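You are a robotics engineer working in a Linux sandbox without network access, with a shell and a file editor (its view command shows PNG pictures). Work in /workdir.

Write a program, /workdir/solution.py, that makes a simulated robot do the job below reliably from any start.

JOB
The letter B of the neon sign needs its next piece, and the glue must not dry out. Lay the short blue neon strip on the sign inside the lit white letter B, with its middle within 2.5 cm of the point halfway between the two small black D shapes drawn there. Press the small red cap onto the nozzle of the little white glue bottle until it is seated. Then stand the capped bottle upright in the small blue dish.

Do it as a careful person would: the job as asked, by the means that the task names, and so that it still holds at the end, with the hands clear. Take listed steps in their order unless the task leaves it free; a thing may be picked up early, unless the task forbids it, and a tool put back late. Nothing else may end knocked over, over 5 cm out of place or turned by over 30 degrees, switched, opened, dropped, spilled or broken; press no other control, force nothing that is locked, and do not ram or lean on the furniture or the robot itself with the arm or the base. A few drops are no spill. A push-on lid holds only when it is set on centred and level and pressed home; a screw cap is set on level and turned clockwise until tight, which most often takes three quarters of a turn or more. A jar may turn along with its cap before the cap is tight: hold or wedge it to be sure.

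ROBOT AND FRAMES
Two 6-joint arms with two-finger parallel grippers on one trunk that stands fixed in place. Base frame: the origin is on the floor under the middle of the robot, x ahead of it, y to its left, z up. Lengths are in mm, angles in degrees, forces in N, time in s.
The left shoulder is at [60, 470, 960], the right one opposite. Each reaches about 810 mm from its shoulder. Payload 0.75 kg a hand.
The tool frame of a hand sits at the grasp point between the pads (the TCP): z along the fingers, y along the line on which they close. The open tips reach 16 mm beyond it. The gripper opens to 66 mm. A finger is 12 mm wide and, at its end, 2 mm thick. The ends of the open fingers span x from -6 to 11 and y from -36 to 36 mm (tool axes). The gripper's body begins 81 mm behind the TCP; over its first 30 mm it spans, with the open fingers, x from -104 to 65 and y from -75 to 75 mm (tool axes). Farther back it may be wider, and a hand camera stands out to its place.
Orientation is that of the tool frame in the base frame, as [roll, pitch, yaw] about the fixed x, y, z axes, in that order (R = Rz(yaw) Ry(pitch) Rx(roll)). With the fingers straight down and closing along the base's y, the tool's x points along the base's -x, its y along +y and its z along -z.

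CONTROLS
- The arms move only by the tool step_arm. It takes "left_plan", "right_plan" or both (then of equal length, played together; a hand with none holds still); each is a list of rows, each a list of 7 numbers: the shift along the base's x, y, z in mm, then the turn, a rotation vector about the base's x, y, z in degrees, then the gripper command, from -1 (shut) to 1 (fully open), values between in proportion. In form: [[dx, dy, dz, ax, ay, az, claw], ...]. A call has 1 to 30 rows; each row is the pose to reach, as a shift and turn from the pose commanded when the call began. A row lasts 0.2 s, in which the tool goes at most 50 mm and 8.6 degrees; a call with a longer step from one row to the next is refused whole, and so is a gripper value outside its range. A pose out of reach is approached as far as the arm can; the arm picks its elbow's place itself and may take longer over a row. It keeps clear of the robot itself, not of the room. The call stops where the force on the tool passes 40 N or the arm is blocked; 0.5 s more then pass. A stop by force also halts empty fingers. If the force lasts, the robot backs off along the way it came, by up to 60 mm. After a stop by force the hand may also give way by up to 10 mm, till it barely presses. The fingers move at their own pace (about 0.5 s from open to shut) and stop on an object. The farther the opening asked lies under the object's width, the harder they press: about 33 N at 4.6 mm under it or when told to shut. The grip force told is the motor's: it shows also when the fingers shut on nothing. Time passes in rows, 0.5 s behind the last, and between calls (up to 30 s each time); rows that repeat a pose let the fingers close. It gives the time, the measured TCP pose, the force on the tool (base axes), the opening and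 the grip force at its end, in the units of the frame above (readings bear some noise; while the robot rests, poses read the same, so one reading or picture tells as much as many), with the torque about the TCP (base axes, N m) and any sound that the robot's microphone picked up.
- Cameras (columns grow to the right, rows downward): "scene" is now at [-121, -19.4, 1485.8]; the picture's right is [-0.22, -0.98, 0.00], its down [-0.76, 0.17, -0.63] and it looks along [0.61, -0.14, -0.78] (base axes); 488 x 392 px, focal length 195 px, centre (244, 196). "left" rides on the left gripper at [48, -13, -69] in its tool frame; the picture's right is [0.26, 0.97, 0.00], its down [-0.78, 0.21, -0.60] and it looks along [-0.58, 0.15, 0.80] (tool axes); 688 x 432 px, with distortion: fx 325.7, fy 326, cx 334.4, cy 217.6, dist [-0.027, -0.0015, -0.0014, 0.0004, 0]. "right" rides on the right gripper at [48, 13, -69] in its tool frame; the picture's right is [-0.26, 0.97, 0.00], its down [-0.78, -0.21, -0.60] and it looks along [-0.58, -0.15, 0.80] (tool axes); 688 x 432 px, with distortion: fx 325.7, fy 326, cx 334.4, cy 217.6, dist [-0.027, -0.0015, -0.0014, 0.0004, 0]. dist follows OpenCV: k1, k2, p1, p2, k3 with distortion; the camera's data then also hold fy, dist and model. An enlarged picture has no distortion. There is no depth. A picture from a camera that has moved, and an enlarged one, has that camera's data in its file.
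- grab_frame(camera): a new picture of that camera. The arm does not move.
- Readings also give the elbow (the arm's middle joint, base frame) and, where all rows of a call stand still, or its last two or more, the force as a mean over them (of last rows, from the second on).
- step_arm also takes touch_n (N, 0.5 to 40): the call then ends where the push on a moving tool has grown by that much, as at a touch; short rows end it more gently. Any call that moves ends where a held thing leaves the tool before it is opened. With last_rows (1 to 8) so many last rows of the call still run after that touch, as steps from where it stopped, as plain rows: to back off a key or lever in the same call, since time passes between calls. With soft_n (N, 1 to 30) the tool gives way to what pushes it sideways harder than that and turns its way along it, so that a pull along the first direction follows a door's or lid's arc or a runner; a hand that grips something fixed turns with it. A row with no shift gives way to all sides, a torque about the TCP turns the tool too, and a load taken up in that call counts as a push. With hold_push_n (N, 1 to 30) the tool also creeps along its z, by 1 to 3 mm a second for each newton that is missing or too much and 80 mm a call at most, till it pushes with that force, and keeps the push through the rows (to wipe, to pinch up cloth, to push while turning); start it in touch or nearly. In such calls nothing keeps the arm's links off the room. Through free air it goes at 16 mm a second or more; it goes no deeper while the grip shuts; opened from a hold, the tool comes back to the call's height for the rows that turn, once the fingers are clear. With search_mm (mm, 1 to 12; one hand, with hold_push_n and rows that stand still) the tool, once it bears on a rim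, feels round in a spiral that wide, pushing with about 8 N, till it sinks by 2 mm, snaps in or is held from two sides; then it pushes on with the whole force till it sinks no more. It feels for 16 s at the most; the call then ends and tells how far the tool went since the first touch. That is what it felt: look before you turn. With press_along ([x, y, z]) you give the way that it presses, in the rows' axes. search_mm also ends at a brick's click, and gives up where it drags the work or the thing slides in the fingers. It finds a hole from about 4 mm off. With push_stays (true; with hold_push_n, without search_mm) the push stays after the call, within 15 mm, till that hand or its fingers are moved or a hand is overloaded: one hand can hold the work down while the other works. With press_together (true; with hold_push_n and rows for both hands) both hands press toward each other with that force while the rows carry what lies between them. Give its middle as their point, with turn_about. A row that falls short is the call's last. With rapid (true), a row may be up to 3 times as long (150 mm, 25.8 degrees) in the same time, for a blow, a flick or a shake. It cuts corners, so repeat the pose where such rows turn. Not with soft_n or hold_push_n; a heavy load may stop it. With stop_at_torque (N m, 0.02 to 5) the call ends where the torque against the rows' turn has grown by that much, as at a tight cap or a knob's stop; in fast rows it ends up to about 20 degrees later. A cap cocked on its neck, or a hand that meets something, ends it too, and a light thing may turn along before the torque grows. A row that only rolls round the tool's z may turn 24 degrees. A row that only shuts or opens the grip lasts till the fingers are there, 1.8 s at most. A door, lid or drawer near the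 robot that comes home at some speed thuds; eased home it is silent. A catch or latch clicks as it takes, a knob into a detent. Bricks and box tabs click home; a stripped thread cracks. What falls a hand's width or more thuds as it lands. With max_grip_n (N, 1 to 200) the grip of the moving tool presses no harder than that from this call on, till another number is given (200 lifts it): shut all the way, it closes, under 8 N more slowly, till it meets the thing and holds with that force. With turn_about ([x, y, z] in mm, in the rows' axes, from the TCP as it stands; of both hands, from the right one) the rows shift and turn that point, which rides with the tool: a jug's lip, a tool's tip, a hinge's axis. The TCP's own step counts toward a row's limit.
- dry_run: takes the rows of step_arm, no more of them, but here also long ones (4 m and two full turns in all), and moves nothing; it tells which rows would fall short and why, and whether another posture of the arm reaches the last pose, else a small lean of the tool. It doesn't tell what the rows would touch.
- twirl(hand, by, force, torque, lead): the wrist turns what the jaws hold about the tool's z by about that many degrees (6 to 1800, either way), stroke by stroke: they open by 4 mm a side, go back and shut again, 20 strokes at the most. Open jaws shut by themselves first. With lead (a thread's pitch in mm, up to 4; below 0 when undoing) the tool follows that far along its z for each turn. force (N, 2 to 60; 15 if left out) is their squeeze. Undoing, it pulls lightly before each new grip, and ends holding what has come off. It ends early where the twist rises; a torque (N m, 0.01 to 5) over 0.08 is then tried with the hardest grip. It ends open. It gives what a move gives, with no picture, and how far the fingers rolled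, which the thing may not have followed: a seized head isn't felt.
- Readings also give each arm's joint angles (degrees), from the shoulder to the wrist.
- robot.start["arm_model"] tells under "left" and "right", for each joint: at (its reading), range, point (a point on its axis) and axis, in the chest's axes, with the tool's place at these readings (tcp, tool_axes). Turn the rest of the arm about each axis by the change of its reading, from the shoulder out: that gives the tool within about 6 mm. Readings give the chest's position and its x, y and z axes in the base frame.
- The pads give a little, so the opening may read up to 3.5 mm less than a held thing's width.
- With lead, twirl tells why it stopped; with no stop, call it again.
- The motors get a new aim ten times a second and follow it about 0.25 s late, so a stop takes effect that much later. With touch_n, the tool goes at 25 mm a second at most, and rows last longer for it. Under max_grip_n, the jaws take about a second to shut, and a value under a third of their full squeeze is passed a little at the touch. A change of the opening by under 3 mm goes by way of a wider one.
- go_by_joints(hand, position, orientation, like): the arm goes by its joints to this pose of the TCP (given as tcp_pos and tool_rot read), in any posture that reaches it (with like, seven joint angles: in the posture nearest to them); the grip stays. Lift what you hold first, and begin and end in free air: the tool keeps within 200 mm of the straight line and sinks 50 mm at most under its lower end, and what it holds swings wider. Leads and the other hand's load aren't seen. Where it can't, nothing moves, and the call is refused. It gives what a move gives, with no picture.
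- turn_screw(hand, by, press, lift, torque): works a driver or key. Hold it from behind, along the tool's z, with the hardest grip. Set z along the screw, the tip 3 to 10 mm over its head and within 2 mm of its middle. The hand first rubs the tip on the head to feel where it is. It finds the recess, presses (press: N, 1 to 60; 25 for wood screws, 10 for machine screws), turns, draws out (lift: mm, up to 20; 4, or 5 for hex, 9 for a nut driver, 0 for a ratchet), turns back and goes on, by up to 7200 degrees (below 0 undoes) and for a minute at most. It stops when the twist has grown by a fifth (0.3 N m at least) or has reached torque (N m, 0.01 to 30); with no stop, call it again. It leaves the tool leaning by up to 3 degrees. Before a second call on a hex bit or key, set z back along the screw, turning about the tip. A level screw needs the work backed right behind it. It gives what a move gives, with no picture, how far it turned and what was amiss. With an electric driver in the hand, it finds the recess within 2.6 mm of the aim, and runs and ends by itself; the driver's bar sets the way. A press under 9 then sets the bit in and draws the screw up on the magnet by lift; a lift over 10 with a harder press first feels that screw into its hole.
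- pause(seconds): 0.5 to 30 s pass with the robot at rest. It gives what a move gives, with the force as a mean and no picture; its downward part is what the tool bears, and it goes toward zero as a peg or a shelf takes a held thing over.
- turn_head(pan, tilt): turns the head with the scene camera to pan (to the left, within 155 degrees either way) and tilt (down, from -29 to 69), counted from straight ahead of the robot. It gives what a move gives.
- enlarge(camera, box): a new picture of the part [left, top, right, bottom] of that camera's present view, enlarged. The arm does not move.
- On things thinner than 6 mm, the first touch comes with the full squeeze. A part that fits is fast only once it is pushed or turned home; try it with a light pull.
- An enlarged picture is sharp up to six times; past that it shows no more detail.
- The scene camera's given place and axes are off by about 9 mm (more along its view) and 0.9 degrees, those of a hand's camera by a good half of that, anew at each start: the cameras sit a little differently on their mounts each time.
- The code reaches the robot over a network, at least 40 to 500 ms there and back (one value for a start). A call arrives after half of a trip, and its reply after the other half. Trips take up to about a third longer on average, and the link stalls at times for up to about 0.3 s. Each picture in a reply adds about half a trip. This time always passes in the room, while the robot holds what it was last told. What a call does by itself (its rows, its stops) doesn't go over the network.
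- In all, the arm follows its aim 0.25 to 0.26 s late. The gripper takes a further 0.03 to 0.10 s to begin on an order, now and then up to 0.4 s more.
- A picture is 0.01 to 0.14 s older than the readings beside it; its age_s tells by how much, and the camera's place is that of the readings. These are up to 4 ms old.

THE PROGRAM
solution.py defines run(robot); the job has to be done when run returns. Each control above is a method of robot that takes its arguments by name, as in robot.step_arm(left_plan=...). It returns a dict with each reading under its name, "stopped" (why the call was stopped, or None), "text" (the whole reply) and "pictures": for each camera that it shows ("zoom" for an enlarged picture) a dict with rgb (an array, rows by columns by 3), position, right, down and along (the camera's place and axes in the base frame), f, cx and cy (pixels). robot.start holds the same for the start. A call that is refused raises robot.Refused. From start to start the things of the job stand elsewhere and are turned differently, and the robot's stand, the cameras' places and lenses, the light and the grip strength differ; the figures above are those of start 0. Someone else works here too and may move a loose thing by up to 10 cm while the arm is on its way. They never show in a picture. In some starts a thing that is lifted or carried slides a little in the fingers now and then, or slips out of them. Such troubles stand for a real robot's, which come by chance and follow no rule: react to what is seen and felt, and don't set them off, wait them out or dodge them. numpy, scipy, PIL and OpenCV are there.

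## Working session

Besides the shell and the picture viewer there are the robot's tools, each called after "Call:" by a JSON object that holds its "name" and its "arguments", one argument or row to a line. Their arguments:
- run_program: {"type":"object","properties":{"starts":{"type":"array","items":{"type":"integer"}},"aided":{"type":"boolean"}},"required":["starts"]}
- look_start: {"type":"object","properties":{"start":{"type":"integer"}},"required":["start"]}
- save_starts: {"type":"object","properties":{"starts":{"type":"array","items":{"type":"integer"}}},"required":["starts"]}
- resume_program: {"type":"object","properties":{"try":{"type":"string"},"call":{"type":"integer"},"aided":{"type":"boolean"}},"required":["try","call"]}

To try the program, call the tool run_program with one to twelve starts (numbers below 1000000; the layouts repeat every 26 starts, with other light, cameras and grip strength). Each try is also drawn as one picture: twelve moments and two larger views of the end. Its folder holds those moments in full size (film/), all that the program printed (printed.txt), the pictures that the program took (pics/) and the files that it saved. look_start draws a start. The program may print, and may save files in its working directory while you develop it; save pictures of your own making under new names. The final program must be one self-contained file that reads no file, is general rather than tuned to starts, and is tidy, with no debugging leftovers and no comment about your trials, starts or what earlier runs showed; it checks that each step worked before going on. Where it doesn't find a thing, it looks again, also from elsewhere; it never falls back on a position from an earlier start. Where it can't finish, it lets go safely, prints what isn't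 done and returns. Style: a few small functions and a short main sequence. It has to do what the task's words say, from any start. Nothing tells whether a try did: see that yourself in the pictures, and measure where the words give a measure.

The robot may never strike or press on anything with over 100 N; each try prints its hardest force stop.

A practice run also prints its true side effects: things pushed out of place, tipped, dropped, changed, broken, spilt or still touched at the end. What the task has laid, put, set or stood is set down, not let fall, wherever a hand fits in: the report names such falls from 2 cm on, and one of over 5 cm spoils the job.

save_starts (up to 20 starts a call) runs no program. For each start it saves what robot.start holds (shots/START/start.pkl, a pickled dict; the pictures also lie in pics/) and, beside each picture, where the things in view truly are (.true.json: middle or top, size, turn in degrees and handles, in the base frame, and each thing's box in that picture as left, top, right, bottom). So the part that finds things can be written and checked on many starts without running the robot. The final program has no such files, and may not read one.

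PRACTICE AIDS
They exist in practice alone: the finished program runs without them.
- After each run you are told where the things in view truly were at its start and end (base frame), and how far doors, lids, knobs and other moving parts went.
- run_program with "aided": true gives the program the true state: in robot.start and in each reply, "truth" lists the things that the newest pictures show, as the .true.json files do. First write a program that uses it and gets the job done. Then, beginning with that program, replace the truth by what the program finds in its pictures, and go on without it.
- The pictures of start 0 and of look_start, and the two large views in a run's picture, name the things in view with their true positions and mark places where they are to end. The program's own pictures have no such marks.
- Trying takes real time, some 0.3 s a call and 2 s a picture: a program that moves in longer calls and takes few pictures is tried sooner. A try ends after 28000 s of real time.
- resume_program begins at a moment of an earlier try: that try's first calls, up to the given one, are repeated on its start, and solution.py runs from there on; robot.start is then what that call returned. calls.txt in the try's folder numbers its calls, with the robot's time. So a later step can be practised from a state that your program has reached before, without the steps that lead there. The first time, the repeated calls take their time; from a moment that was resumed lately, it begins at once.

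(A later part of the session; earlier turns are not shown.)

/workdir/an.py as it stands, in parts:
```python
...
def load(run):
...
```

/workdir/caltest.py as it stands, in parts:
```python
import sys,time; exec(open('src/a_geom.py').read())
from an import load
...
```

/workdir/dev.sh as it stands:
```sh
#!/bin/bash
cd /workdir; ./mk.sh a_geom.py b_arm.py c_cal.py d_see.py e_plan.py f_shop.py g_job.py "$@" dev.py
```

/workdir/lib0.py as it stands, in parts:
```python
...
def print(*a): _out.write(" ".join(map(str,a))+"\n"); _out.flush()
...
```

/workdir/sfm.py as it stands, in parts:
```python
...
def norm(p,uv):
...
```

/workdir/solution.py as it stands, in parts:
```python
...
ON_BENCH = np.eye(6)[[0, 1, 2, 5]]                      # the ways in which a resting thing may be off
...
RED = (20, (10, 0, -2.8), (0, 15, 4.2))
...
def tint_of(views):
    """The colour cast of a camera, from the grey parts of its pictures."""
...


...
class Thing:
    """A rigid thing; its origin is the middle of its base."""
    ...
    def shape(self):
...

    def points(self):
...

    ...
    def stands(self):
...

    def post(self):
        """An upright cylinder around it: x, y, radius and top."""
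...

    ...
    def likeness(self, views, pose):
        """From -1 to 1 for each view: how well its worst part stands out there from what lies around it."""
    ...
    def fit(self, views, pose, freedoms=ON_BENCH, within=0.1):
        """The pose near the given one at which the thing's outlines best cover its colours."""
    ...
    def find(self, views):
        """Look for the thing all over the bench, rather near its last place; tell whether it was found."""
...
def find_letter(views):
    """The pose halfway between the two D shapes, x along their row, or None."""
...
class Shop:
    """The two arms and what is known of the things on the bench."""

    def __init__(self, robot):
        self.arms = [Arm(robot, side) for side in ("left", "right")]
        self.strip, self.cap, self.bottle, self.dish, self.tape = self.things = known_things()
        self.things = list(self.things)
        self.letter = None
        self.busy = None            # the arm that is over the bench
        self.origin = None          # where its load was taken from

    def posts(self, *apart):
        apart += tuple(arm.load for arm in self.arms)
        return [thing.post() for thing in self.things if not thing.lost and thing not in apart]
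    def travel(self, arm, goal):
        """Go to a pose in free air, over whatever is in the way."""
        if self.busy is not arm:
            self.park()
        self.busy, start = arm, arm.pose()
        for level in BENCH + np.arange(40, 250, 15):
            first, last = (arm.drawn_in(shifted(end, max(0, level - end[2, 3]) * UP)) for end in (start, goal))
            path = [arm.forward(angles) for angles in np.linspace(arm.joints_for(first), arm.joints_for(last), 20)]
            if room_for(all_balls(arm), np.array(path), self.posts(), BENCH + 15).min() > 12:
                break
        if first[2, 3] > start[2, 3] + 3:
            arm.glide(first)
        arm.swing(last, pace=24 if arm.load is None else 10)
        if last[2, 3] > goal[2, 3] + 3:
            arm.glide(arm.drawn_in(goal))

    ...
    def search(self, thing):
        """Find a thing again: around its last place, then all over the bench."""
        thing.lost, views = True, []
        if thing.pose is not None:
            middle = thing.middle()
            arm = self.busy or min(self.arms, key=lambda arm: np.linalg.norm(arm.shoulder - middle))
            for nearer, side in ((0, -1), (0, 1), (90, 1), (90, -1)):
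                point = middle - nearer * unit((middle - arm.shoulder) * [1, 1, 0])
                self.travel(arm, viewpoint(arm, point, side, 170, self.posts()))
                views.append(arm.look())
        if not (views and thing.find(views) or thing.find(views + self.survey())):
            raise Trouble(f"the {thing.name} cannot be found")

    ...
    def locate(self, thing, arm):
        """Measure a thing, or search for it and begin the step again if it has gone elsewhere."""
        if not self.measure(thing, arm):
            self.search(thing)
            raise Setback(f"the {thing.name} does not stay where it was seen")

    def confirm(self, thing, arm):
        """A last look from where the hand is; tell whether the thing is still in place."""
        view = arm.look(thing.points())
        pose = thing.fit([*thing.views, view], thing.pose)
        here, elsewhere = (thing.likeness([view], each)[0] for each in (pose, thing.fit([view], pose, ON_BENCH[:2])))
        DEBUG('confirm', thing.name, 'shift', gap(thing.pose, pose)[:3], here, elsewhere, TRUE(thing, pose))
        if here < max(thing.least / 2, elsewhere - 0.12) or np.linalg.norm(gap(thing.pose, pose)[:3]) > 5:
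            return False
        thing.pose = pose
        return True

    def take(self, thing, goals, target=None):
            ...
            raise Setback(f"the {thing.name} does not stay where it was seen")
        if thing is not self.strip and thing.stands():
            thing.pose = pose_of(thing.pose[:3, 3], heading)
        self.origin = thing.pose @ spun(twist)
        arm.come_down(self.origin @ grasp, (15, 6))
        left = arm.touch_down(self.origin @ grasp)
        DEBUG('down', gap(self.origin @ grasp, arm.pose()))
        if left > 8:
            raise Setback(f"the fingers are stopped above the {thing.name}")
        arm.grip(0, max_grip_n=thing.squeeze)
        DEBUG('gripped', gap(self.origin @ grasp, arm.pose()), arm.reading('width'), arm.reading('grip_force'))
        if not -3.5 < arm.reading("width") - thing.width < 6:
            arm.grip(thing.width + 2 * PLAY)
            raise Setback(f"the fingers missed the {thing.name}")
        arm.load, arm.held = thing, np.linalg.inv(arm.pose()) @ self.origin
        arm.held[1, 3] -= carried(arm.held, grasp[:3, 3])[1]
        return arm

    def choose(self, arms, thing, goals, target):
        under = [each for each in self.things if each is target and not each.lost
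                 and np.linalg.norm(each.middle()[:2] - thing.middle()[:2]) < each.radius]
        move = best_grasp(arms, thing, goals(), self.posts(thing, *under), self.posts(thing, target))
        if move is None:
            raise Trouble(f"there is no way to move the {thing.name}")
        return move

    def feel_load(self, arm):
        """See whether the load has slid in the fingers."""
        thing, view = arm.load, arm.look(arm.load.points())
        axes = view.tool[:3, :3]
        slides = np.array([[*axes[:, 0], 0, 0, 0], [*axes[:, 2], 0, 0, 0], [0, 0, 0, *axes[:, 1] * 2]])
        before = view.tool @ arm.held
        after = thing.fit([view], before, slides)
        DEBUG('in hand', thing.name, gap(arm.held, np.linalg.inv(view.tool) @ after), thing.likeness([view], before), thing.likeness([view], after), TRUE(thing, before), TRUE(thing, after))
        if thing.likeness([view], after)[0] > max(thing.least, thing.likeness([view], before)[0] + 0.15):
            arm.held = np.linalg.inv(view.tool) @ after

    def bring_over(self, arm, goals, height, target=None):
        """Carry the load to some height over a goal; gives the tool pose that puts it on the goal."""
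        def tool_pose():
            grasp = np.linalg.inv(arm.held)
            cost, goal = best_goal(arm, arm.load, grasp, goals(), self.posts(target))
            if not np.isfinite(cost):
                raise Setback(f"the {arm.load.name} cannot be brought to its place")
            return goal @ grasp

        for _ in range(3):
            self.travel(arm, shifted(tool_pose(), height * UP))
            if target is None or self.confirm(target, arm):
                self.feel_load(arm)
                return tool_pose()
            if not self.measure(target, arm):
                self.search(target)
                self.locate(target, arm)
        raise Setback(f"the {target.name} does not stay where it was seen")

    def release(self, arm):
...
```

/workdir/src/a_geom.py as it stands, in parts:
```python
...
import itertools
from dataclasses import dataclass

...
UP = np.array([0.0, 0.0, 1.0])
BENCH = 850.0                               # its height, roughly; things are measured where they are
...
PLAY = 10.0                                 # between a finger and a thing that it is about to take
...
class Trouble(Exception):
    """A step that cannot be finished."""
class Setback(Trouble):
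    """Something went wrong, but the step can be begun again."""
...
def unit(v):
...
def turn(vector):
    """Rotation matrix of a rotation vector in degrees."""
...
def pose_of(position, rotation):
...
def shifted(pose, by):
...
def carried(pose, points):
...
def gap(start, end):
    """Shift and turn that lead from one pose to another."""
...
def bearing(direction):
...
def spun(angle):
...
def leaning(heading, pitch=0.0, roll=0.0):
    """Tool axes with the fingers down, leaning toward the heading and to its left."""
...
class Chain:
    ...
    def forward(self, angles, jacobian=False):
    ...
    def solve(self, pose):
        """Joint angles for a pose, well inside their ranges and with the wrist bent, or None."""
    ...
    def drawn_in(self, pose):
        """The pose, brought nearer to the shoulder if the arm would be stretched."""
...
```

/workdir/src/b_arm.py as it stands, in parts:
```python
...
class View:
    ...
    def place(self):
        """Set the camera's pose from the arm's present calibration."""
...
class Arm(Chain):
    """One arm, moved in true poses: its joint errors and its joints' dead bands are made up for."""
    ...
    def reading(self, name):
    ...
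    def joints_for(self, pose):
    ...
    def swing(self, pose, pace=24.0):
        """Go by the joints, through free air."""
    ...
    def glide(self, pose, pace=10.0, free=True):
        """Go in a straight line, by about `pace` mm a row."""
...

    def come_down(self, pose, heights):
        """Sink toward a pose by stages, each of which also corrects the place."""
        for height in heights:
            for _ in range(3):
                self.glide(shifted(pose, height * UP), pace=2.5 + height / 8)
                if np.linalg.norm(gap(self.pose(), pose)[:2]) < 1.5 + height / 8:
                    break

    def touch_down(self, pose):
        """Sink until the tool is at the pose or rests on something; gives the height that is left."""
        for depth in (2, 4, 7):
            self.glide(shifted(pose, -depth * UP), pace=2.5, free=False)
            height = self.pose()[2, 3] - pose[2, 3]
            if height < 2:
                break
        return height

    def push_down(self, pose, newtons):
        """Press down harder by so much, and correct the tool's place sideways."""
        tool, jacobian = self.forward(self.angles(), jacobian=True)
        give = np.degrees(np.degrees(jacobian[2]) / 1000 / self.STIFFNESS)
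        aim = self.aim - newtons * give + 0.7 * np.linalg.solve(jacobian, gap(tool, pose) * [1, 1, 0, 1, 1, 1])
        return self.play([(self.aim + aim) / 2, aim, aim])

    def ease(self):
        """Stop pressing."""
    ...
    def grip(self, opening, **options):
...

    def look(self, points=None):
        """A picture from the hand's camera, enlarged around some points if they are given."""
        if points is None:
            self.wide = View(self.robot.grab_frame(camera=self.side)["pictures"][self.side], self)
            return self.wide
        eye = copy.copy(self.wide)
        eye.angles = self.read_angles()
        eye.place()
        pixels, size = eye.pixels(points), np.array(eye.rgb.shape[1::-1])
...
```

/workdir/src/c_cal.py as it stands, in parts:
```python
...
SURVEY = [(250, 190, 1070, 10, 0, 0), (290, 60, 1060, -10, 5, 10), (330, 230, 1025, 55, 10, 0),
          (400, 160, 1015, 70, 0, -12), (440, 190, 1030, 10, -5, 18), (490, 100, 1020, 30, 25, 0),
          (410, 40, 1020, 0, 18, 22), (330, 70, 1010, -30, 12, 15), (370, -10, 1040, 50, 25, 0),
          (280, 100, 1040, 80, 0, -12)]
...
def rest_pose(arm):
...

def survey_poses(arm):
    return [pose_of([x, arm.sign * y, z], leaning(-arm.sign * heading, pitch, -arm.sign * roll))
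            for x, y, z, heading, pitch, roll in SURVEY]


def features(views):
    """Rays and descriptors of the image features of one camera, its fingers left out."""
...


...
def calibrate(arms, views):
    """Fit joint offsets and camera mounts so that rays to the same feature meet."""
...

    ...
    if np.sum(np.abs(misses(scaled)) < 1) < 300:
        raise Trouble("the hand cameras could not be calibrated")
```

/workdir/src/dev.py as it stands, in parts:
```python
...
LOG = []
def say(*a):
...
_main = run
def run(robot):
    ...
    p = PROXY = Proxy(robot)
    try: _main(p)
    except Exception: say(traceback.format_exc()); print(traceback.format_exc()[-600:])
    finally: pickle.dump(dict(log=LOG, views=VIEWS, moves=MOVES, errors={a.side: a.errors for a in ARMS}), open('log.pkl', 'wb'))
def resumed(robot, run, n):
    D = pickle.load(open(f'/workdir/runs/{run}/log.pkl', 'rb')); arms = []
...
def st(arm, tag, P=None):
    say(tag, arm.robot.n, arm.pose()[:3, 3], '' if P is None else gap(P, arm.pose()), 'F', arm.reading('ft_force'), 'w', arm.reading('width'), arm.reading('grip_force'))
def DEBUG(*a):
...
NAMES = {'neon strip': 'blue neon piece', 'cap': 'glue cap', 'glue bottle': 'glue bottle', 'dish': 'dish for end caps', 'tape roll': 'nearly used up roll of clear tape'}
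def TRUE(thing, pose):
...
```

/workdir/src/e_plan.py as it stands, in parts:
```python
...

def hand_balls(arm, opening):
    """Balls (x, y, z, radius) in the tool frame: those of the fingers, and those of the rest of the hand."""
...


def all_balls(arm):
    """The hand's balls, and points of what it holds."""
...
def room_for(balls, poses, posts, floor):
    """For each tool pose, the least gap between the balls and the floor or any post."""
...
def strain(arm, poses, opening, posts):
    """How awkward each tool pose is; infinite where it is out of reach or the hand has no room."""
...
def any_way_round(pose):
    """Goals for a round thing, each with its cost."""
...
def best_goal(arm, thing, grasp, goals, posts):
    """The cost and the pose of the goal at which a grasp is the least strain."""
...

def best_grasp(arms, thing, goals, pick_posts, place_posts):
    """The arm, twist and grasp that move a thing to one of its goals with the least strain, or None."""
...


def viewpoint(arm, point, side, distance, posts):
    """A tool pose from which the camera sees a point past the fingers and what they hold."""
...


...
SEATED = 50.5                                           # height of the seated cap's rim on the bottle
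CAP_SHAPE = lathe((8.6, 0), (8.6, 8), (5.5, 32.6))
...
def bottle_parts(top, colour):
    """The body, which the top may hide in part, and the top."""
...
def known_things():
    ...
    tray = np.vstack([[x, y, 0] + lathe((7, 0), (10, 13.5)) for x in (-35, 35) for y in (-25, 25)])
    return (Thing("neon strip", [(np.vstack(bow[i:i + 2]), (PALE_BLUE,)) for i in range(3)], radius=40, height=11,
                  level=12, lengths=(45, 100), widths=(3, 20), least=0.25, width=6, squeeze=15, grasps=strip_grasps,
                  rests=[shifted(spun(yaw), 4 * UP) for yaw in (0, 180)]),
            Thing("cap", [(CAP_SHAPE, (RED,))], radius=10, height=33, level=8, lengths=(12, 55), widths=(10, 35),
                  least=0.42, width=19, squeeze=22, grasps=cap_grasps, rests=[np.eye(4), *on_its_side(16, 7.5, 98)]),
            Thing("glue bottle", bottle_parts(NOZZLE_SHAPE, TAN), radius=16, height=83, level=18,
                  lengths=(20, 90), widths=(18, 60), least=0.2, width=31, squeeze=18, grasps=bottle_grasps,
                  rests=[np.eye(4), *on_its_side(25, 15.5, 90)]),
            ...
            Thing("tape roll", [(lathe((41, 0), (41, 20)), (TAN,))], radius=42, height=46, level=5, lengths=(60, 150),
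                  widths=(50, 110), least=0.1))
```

View /workdir/v/a.png

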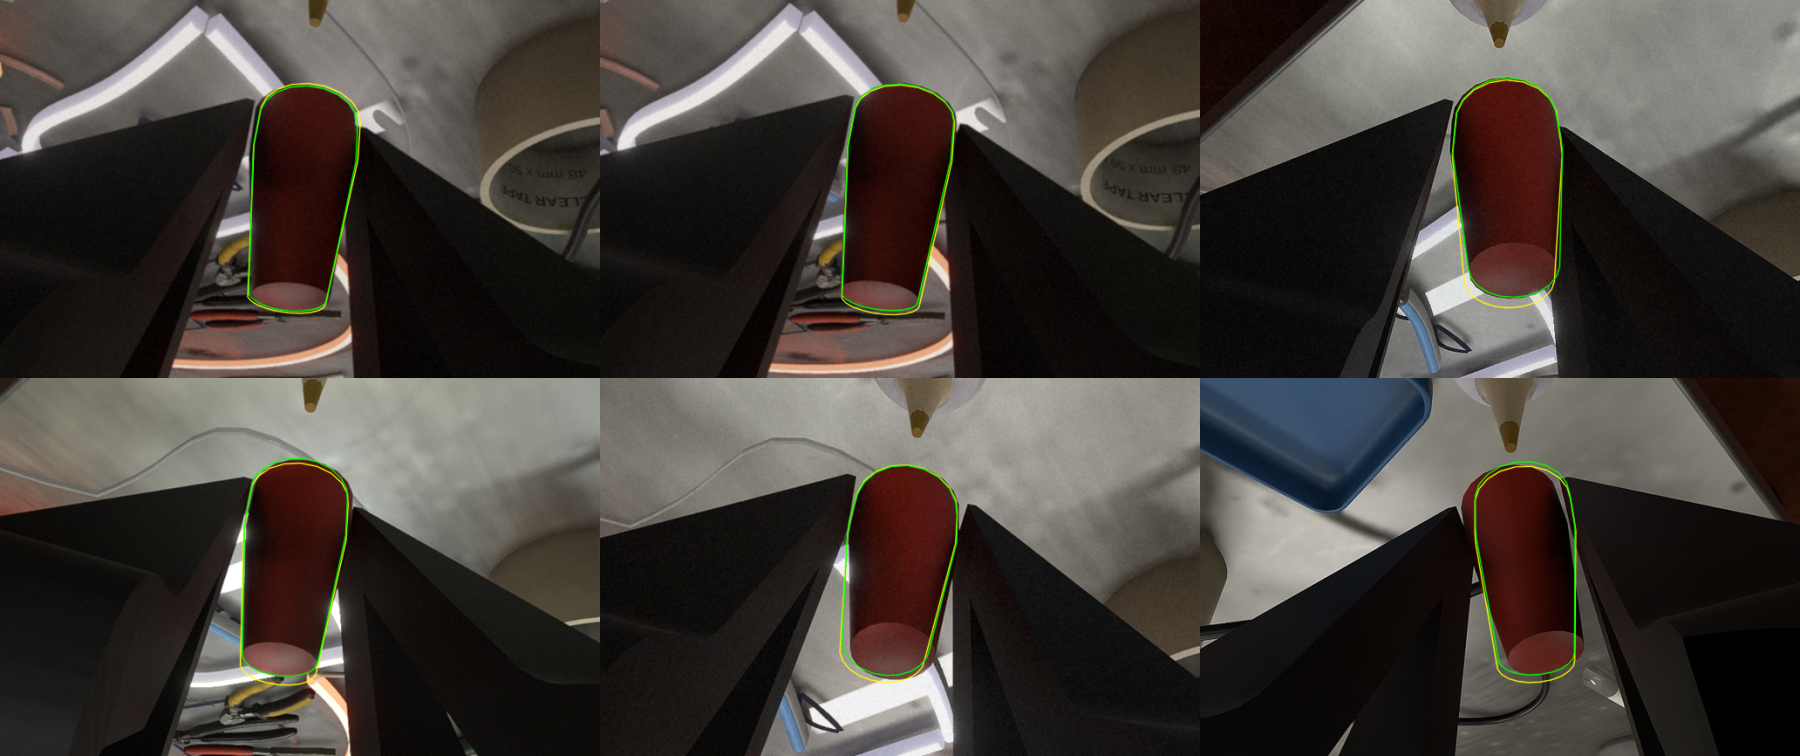

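```bash
cd /workdir && cp -r src src_v1 && cat > src/f_shop.py <<'E'


# ---------------------------------------------------------------- handling

class Shop:
    """The two arms and what is known of the things on the bench.

    `goals` is always a function that gives the poses at which a thing may end, each with a cost;
    they may depend on a `target` thing.
    """

    def __init__(self, robot):
        self.arms = [Arm(robot, side) for side in ("left", "right")]
        self.things = known_things()
        self.strip, self.cap, self.bottle, self.dish, _ = self.things
        self.letter = None
        self.spots = []             # places where the bench is bare
        self.surveys = 0
        self.busy = None            # the arm that is over the bench
        self.origin = None          # where its load was taken from

    def posts(self, *apart):
        apart += tuple(arm.load for arm in self.arms)
        return [thing.post() for thing in self.things if not thing.lost and thing not in apart]

    def travel(self, arm, goal):
        """Go to a pose in free air, over whatever is in the way."""
        if self.busy is not arm:
            self.park()
        self.busy, start = arm, arm.pose()
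        lowest = np.clip(max(start[2, 3], goal[2, 3]), BENCH + 40, BENCH + 115)
        for level in np.arange(lowest, BENCH + 250, 15):
            first, last = (arm.drawn_in(shifted(end, max(0, level - end[2, 3]) * UP)) for end in (start, goal))
            path = [arm.forward(angles) for angles in np.linspace(arm.joints_for(first), arm.joints_for(last), 20)]
            if room_for(all_balls(arm), np.array(path), self.posts(), BENCH + 15).min() > 12:
                break
        if first[2, 3] > start[2, 3] + 8:
            arm.glide(first)
        arm.swing(last, pace=24 if arm.load is None else 10)
        if last[2, 3] > goal[2, 3] + 3:
            arm.glide(arm.drawn_in(goal))

    def park(self):
        if self.busy is not None:
            self.travel(self.busy, rest_pose(self.busy))
            self.busy = None

    def arm_for(self, thing):
        """The arm that is best placed to look at a thing."""
        return min(self.arms, key=lambda arm: np.linalg.norm(arm.shoulder - thing.middle())
                   - 60 * (arm is self.busy) - 300 * (arm.load is not None))

    def survey(self):
        """Pictures of the whole bench from both hands, from other places each time."""
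        views = []
        for arm in self.arms:
            for pose in survey_poses(arm, self.surveys):
                self.travel(arm, pose)
                views.append(arm.look())
        self.surveys += 1
        return views

    def look_near(self, thing):
        """Pictures of the bench around a thing's last place."""
        arm, middle, views = self.arm_for(thing), thing.middle(), []
        for nearer, side in ((0, -1), (0, 1), (90, 1), (90, -1)):
            point = middle - nearer * unit((middle - arm.shoulder) * [1, 1, 0])
            self.travel(arm, viewpoint(arm, point, side, 170, self.posts()))
            views.append(arm.look())
        return views

    def search(self, thing):
        """Find a thing that is lost: around its last place, then all over the bench."""
        views = []
        for wide in (thing.pose is None, True, True):
            if not thing.lost:
                return
            views += self.survey() if wide else self.look_near(thing)
            if thing.find(views):
                self.measure(thing, self.arm_for(thing))
        if thing.lost:
            raise Trouble(f"the {thing.name} cannot be found")

    def measure(self, thing, arm):
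        """Look closely at a thing from two sides; it is lost if it is not there."""
        views = []
        for side in (-1, 1):
            self.travel(arm, viewpoint(arm, thing.middle(), side, 65 + max(thing.radius, thing.height / 2), self.posts()))
            views.append(arm.look(thing.points()))
        pose = thing.fit(views, thing.pose)
        DEBUG('measure', thing.name, arm.side, pose[:3, 3], 'shift', gap(thing.pose, pose), thing.likeness(views, pose), TRUE(thing, pose))
        thing.lost = thing.likeness(views, pose).mean() < max(thing.least, 0.25)
        if not thing.lost:
            thing.pose, thing.views = pose, views

    def locate(self, thing, arm):
        """Measure a thing, or search for it and begin the step again if it has gone elsewhere."""
        self.measure(thing, arm)
        if thing.lost:
            self.search(thing)
            raise Setback(f"the {thing.name} does not stay where it was seen")

    def verify(self, test, *things):
        """Whether a test holds, first for where the things are taken to be, then after a close look."""
        if any(thing.lost for thing in things) or not test():
            return False
        for thing in things:
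            self.locate(thing, self.arm_for(thing))
        return test()

    def confirm(self, thing, arm):
        """A last look from where the hand is; tell whether the thing is still in place."""
        view = arm.look(thing.points())
        pose = thing.fit([*thing.views, view], thing.pose)
        here, elsewhere = (thing.likeness([view], each)[0] for each in (pose, thing.fit([view], pose, ON_BENCH[:2])))
        DEBUG('confirm', thing.name, 'shift', gap(thing.pose, pose)[:3], here, elsewhere, TRUE(thing, pose))
        if here < max(thing.least / 2, elsewhere - 0.15) or np.linalg.norm(gap(thing.pose, pose)[:3]) > 5:
            return False
        thing.pose = pose if thing is self.strip or not thing.stands() else pose_of(pose[:3, 3], thing.pose[:3, :3])
        return True

    def plan(self, arms, thing, goals, target, tries=200):
        under = [each for each in [target] if each and np.linalg.norm((each.middle() - thing.middle())[:2]) < each.radius]
        return best_grasp(arms, thing, goals(), self.posts(thing, *under), self.posts(thing, target), tries)

    def places(self, thing, pose):
        """Where there is room for a thing that rests as in the pose: there or at a bare spot, turned any way."""
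        middle = carried(pose, UP * thing.height / 2) * [1, 1, 0]
        reach = np.linalg.norm((carried(pose, thing.shape()) - middle)[:, :2], axis=1).max() + 10
        spots = [spot for spot in self.spots
                 if all(np.linalg.norm(spot[:2] - post[:2]) > post[2] + reach for post in self.posts(thing))]
        return [(shifted(spun(yaw), spot) @ shifted(pose, -middle), np.linalg.norm(spot - middle) / 100)
                for spot in (middle, *spots) for yaw in range(0, 360, 30)]

    def stopovers(self, thing, goals, target):
        """Places from which a thing could be moved to its goals."""
        present, stopovers = thing.pose, []
        for thing.pose, cost in self.places(thing, present):
            move = self.plan(self.arms, thing, goals, target, tries=15)
            stopovers.append((thing.pose, cost + move.cost if move else np.inf))
        thing.pose = present
        return stopovers

    def fetch(self, thing, goals, target=None):
        """Pick a thing up for its goals, by way of a stopover if no one grasp will do."""
        for each in filter(None, (target, thing)):
            self.search(each)
        if not self.plan(self.arms, thing, goals, target):
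            stopovers = self.stopovers(thing, goals, target)
            self.put_down(self.take(thing, lambda: stopovers, None), lambda: stopovers)
        return self.take(thing, goals, target)

    def take(self, thing, goals, target):
        move = self.plan(self.arms, thing, goals, target)
        if move:
            for each in filter(None, (target, thing)):
                self.locate(each, move.arm)
            move = self.plan([move.arm], thing, goals, target)
        if not move:
            raise Setback(f"there is no way to move the {thing.name}")
        arm, grasp = move.arm, move.grasp
        arm.opening = thing.width + 2 * PLAY
        self.travel(arm, shifted(thing.pose @ move.twist @ grasp, (20 + np.ptp(thing.points()[:, 2]) / 2) * UP))
        if not self.confirm(thing, arm):
            raise Setback(f"the {thing.name} does not stay where it was seen")
        self.origin = thing.pose @ move.twist
        if arm.sink(self.origin @ grasp) > 8:
            raise Setback(f"the fingers are stopped above the {thing.name}")
        DEBUG('down', gap(self.origin @ grasp, arm.pose()))
        arm.grip(0, max_grip_n=thing.squeeze)
        DEBUG('gripped', gap(self.origin @ grasp, arm.pose()), arm.reading('width'), arm.reading('grip_force'))
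        if not -3.5 < arm.reading("width") - thing.width < 7:
            arm.grip(thing.width + 2 * PLAY)
            raise Setback(f"the fingers missed the {thing.name}")
        arm.load, arm.held = thing, np.linalg.inv(arm.pose()) @ self.origin
        arm.held[1, 3] -= carried(arm.held, grasp[:3, 3])[1]        # the closing fingers centre it
        return arm

    def check_load(self, arm):
        """See whether the load has slid in the fingers."""
        thing, view = arm.load, arm.look(arm.load.points())
        axes = view.tool[:3, :3]
        slides = np.array([[*axes[:, 0], 0, 0, 0], [*axes[:, 2], 0, 0, 0], [0, 0, 0, *axes[:, 1] * 2]])
        before = view.tool @ arm.held
        after = thing.fit([view], before, slides, doubt=1e-3)
        DEBUG('in hand', thing.name, gap(arm.held, np.linalg.inv(view.tool) @ after), thing.likeness([view], before), thing.likeness([view], after), TRUE(thing, before), TRUE(thing, after))
        if thing.likeness([view], after)[0] > max(thing.least, thing.likeness([view], before)[0] + 0.08):
            arm.held = np.linalg.inv(view.tool) @ after

    def bring_over(self, arm, goals, target, height):
        """Carry the load to some height over a goal; gives the tool pose that puts it on the goal."""
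        def tool_pose():
            grasp = np.linalg.inv(arm.held)
            cost, goal = best_goal(arm, arm.load, grasp, goals(), self.posts(target))
            if not np.isfinite(cost) or target and not target.stands():
                raise Setback(f"the {arm.load.name} cannot be brought to its place")
            return goal @ grasp

        for _ in range(3):
            self.travel(arm, shifted(tool_pose(), height * UP))
            if target is None or self.confirm(target, arm):
                if arm.load is not self.strip:
                    self.check_load(arm)
                return tool_pose()
            self.measure(target, arm)
            self.search(target)
        raise Setback(f"the {target.name} does not stay where it was seen")

    def put_down(self, arm, goals, target=None):
        pose = shifted(self.bring_over(arm, goals, target, 30), -2 * UP)
        if arm.sink(pose) > 12:
            raise Setback(f"the {arm.load.name} is stopped above its place")
        DEBUG('set', gap(pose, arm.pose()))
        arm.release()

    def put_back(self):
        """Set down what is held, where it came from or as near as there is room."""
        for arm in self.arms:
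            if arm.load is not None:
                grasp = np.linalg.inv(arm.held)
                pose = best_goal(arm, arm.load, grasp, self.places(arm.load, self.origin), self.posts())[1] @ grasp
                self.travel(arm, shifted(pose, 30 * UP))
                arm.sink(pose)
                arm.release()
E
cat > src/g_job.py <<'E'


# ---------------------------------------------------------------- the job
# A step is run again and again until it returns True, which it does once it has seen that it is done.

def look_around(shop):
    """Calibrate the arms and find everything."""
    for arm in shop.arms:
        arm.swing(rest_pose(arm))
    views = shop.survey()
    calibrate(shop.arms, views)
    for arm in shop.arms:
        arm.tint = tint_of([view for view in views if view.arm is arm])
    for thing in shop.things:
        thing.find(views)
    shop.letter = find_letter(views)
    homes = [thing.middle() * [1, 1, 0] for thing in (shop.cap, shop.bottle, shop.dish) if not thing.lost]
    shop.spots = [(a + b) / 2 for a, b in itertools.combinations_with_replacement(homes, 2)]
    DEBUG('found', [(t.name, None if t.pose is None else t.pose[:3, 3]) for t in shop.things], shop.letter)
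    return True


def lay_strip(shop):
    strip = shop.strip
    if shop.letter is None:
        shop.letter = find_letter(shop.survey())
        raise Setback("the letter B cannot be found")

    def goals():
        return [(shop.letter @ spun(yaw), 6 * np.sin(np.radians(yaw)) ** 2) for yaw in range(0, 360, 5)]

    def laid():
        miss = strip.pose[:3, 3] - shop.letter[:3, 3]
        DEBUG('strip miss', miss)
        return np.linalg.norm(miss[:2]) < 13 and miss[2] < 8

    return shop.verify(laid, strip) or shop.put_down(shop.fetch(strip, goals), goals)


def press_home(arm, pose):
    """Lower the cap over the nozzle and press until it snaps; tell whether it went on."""
    arm.heard = ""
    if arm.come_down(pose, (41, 34, 27, 19, 12, 6)):
        DEBUG('on nozzle', gap(pose, arm.pose()))
        arm.glide(pose, pace=2, free=False)
        for _ in range(7):
            DEBUG('press', gap(pose, arm.pose()), arm.reading('ft_force'), arm.heard)
            if "snap" in arm.heard or arm.pose()[2, 3] < pose[2, 3] - 6 or not arm.push_down(pose, 3):
                break
    return "snap" in arm.heard or -6 < arm.pose()[2, 3] - pose[2, 3] < 10


def cap_bottle(shop):
    cap, bottle = shop.cap, shop.bottle
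    shop.search(bottle)
    if not bottle.stands():
        places = shop.places(bottle, pose_of([*bottle.middle()[:2], BENCH], np.eye(3)))
        return shop.put_down(shop.fetch(bottle, lambda: places), lambda: places)

    def goals():
        return any_way_round(shifted(bottle.pose, SEATED * UP))

    arm = shop.fetch(cap, goals, bottle)
    if not press_home(arm, shop.bring_over(arm, goals, bottle, 52)):
        arm.ease()
        raise Setback("the cap missed the nozzle")
    arm.release()
    shop.measure(cap, arm)
    miss = cap.pose[:3, 3] - bottle.pose[:3, 3] - SEATED * UP
    DEBUG('cap miss', miss, arm.heard)
    if "snap" not in arm.heard and (cap.lost or np.linalg.norm(miss[:2]) > 12 or abs(miss[2]) > 2):
        raise Setback("the cap is not seated")
    shop.things.remove(cap)
    bottle.parts = bottle_parts(CAP_SHAPE + SEATED * UP, RED)
    bottle.pose, bottle.lost = shifted(bottle.pose, miss * [1, 1, 0]), cap.lost
    shop.search(bottle)
    return True


def stand_bottle(shop):
    bottle, dish = shop.bottle, shop.dish
    if shop.cap in shop.things:
        raise Trouble("the bottle has no cap on")

    def goals():
        return any_way_round(pose_of(dish.pose[:3, 3] + 4 * UP, np.eye(3)))

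    def stood():
        miss = carried(np.linalg.inv(dish.pose), bottle.pose[:3, 3])
        DEBUG('bottle miss', miss)
        return bottle.stands() and np.all(np.abs(miss) < [20, 12, 10])

    return shop.verify(stood, bottle, dish) or shop.put_down(shop.fetch(bottle, goals, dish), goals, dish)


def clear_hands(shop):
    shop.park()
    return True


def persist(step, shop, robot):
    """Run a step until it is done; gives what kept it from being done, or None."""
    reason = "it does not hold"
    for _ in range(10):
        try:
            shop.put_back()
            if step(shop):
                return None
        except Setback as setback:
            DEBUG('SETBACK', setback)
            reason = setback
        except (Trouble, robot.Refused) as trouble:
            DEBUG('TROUBLE', trouble)
            return trouble
    return reason


def run(robot):
    shop = Shop(robot)
    troubles = {look_around: persist(look_around, shop, robot)}
    for step in (lay_strip, cap_bottle, stand_bottle, lay_strip):       # the strip is checked again at the end
        troubles[step] = troubles[look_around] or persist(step, shop, robot)
    troubles[clear_hands] = persist(clear_hands, shop, robot)
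    for step, trouble in troubles.items():
        if trouble:
            print(f"Not done: {step.__name__.replace('_', ' ')}: {trouble}")
E
python3 - <<'E'
s=open('src/b_arm.py').read()
old=s[s.index("    def come_down("):s.index("    def push_down(")]
new='''    def come_down(self, pose, heights):
        """Come down over a pose by stages, each of which also corrects the place; tell whether the way was free."""
        for height in heights:
            for _ in range(3):
                self.glide(shifted(pose, height * UP), pace=2.5 + height / 8)
                left = gap(pose, self.pose())
                if np.linalg.norm(left[:2]) < 1.5 + height / 8:
                    break
            if left[2] > height + 12:
                return False
        return True

    def sink(self, pose):
        """Sink until the tool is at the pose or rests on something; gives the height that is left."""
        for depth in (2, 4, 7) if self.come_down(pose, (15, 6)) else ():
            self.glide(shifted(pose, -depth * UP), pace=2.5, free=False)
            if self.pose()[2, 3] < pose[2, 3] + 2:
                break
        return self.pose()[2, 3] - pose[2, 3]

'''
s=s.replace(old,new)
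s=s.replace('''    def look(self, points=None):''','''    def release(self):
        """Open the fingers a little and draw them up."""
        thing, self.load = self.load, None
        self.ease()
        self.grip(thing.width + 1.6 * PLAY)
        self.glide(shifted(self.pose(), min(25, thing.height) * UP), pace=5)

    def look(self, points=None):''')
open('src/b_arm.py','w').write(s)
s=open('src/c_cal.py').read()
old=s[s.index("def survey_poses"):s.index("def features")]
new='''def survey_poses(arm, variant):
    aside = 18 * np.sin(2 * variant)
    return [pose_of([x, arm.sign * (y + aside), z + abs(aside)], leaning(aside - arm.sign * heading, pitch, -arm.sign * roll))
            for x, y, z, heading, pitch, roll in SURVEY]


'''
s=s.replace(old,new).replace('raise Trouble("the hand cameras','raise Setback("the hand cameras')
open('src/c_cal.py','w').write(s)
s=open('src/e_plan.py').read()
old=s[s.index("def best_grasp("):s.index("def viewpoint(")]
new='''def best_grasp(arms, thing, goals, pick_posts, place_posts, tries):
    """The move that brings a thing to one of its goals with the least strain, or None."""
    grasps, moves = [(spun(twist), grasp, cost) for twist, grasp, cost in thing.grasps(thing)], []
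    picks = np.array([thing.pose @ twist @ grasp for twist, grasp, _ in grasps])
    for arm in arms:
        costs = strain(arm, picks, thing.width + 2 * PLAY, pick_posts) + [cost for _, _, cost in grasps]
        for i in np.argsort(costs)[:min(tries, np.isfinite(costs).sum())]:
            cost, goal = best_goal(arm, thing, grasps[i][1], goals, place_posts)
            moves.append(Move(costs[i] + cost, arm, *grasps[i][:2], goal))
    for move in sorted(moves, key=lambda move: move.cost):
        ends = (thing.pose @ move.twist @ move.grasp, move.goal @ move.grasp)
        if np.isfinite(move.cost) and all(move.arm.solve(end) is not None for end in ends):
            DEBUG('move' if tries > 50 else 'D', thing.name, move.arm.side, 'cost', move.cost, 'pitch', *[np.degrees(np.arccos(-p[2, 2])) for p in ends], 'slack', *[move.arm.length - np.linalg.norm(move.arm.reach(p)) for p in ends], *[move.arm.solve(p).round() for p in ends])
            return move
    return None


'''
s=s.replace(old,new)
s=s.replace('''def hand_balls(''','''Move = namedtuple("Move", "cost arm twist grasp goal")


def hand_balls(''',1)
s=s.replace("    return (Thing(\"neon","    return [Thing(\"neon").replace("least=0.1))","least=0.03)]").replace("least=0.25, width=6","least=0.2, width=6").replace("least=0.42","least=0.38").replace("least=0.2, width=31","least=0.15, width=31")
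open('src/e_plan.py','w').write(s)
s=open('src/a_geom.py').read()
s=s.replace("from dataclasses","from collections import namedtuple\nfrom dataclasses")
open('src/a_geom.py','w').write(s)
s=open('src/dev.py').read()
s=s.replace('''    try: _main(p)
''','''    try:
        _main(p)
        if p.T: report(p)
''')
s+='''
def report(p):
    S = {t['name']: t for _, _, r in LOG[::-1] for t in r.get('truth', [])}
    c = lambda T, n: np.array(T[n].get('centre') or T[n]['top'])
    goal = c(S, 'neon sign') + [-65, 323, 0]
    out = f"RESULT strip {np.round(c(p.T, NAMES['neon strip']) - goal)} tilt {p.T[NAMES['neon strip']].get('tilt')} cap {c(p.T, 'glue cap') - c(p.T, 'glue bottle')} bottle {c(p.T, 'glue bottle') - c(p.T, NAMES['dish'])}"
    say(out)
'''
open('src/dev.py','w').write(s)
E
./dev.sh; python3 -m pyflakes solution.py 2>/dev/null | head
```

```text
(no output)
```

```bash
cd /workdir && python3 - <<'E'
s=open('src/f_shop.py').read()
s=s.replace('''        reach = np.linalg.norm((carried(pose, thing.shape()) - middle)[:, :2], axis=1).max() + 10
''','''        centred = shifted(pose, (BENCH - pose[2, 3]) * UP * (pose[2, 2] > 0.8) - middle)
        reach = np.linalg.norm(carried(centred, thing.shape())[:, :2], axis=1).max() + 10
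''').replace("@ shifted(pose, -middle), np","@ centred, np")
s=s.replace('''        for thing.pose, cost in self.places(thing, present):
            move =''','''        for place, cost in self.places(thing, present):
            thing.pose = place
            move =''').replace("stopovers.append((thing.pose, cost","stopovers.append((place, cost")
open('src/f_shop.py','w').write(s)
s=open('src/b_arm.py').read()
s=s.replace('''        thing, self.load = self.load, None
        self.ease()''','''        thing, self.load = self.load, None
        if thing.stands():
            thing.pose = pose_of(thing.pose[:3, 3], turn(bearing(thing.pose[:3, 0]) * UP))
        self.ease()''')
open('src/b_arm.py','w').write(s)
E
./dev.sh
```

```text
(no output)
```

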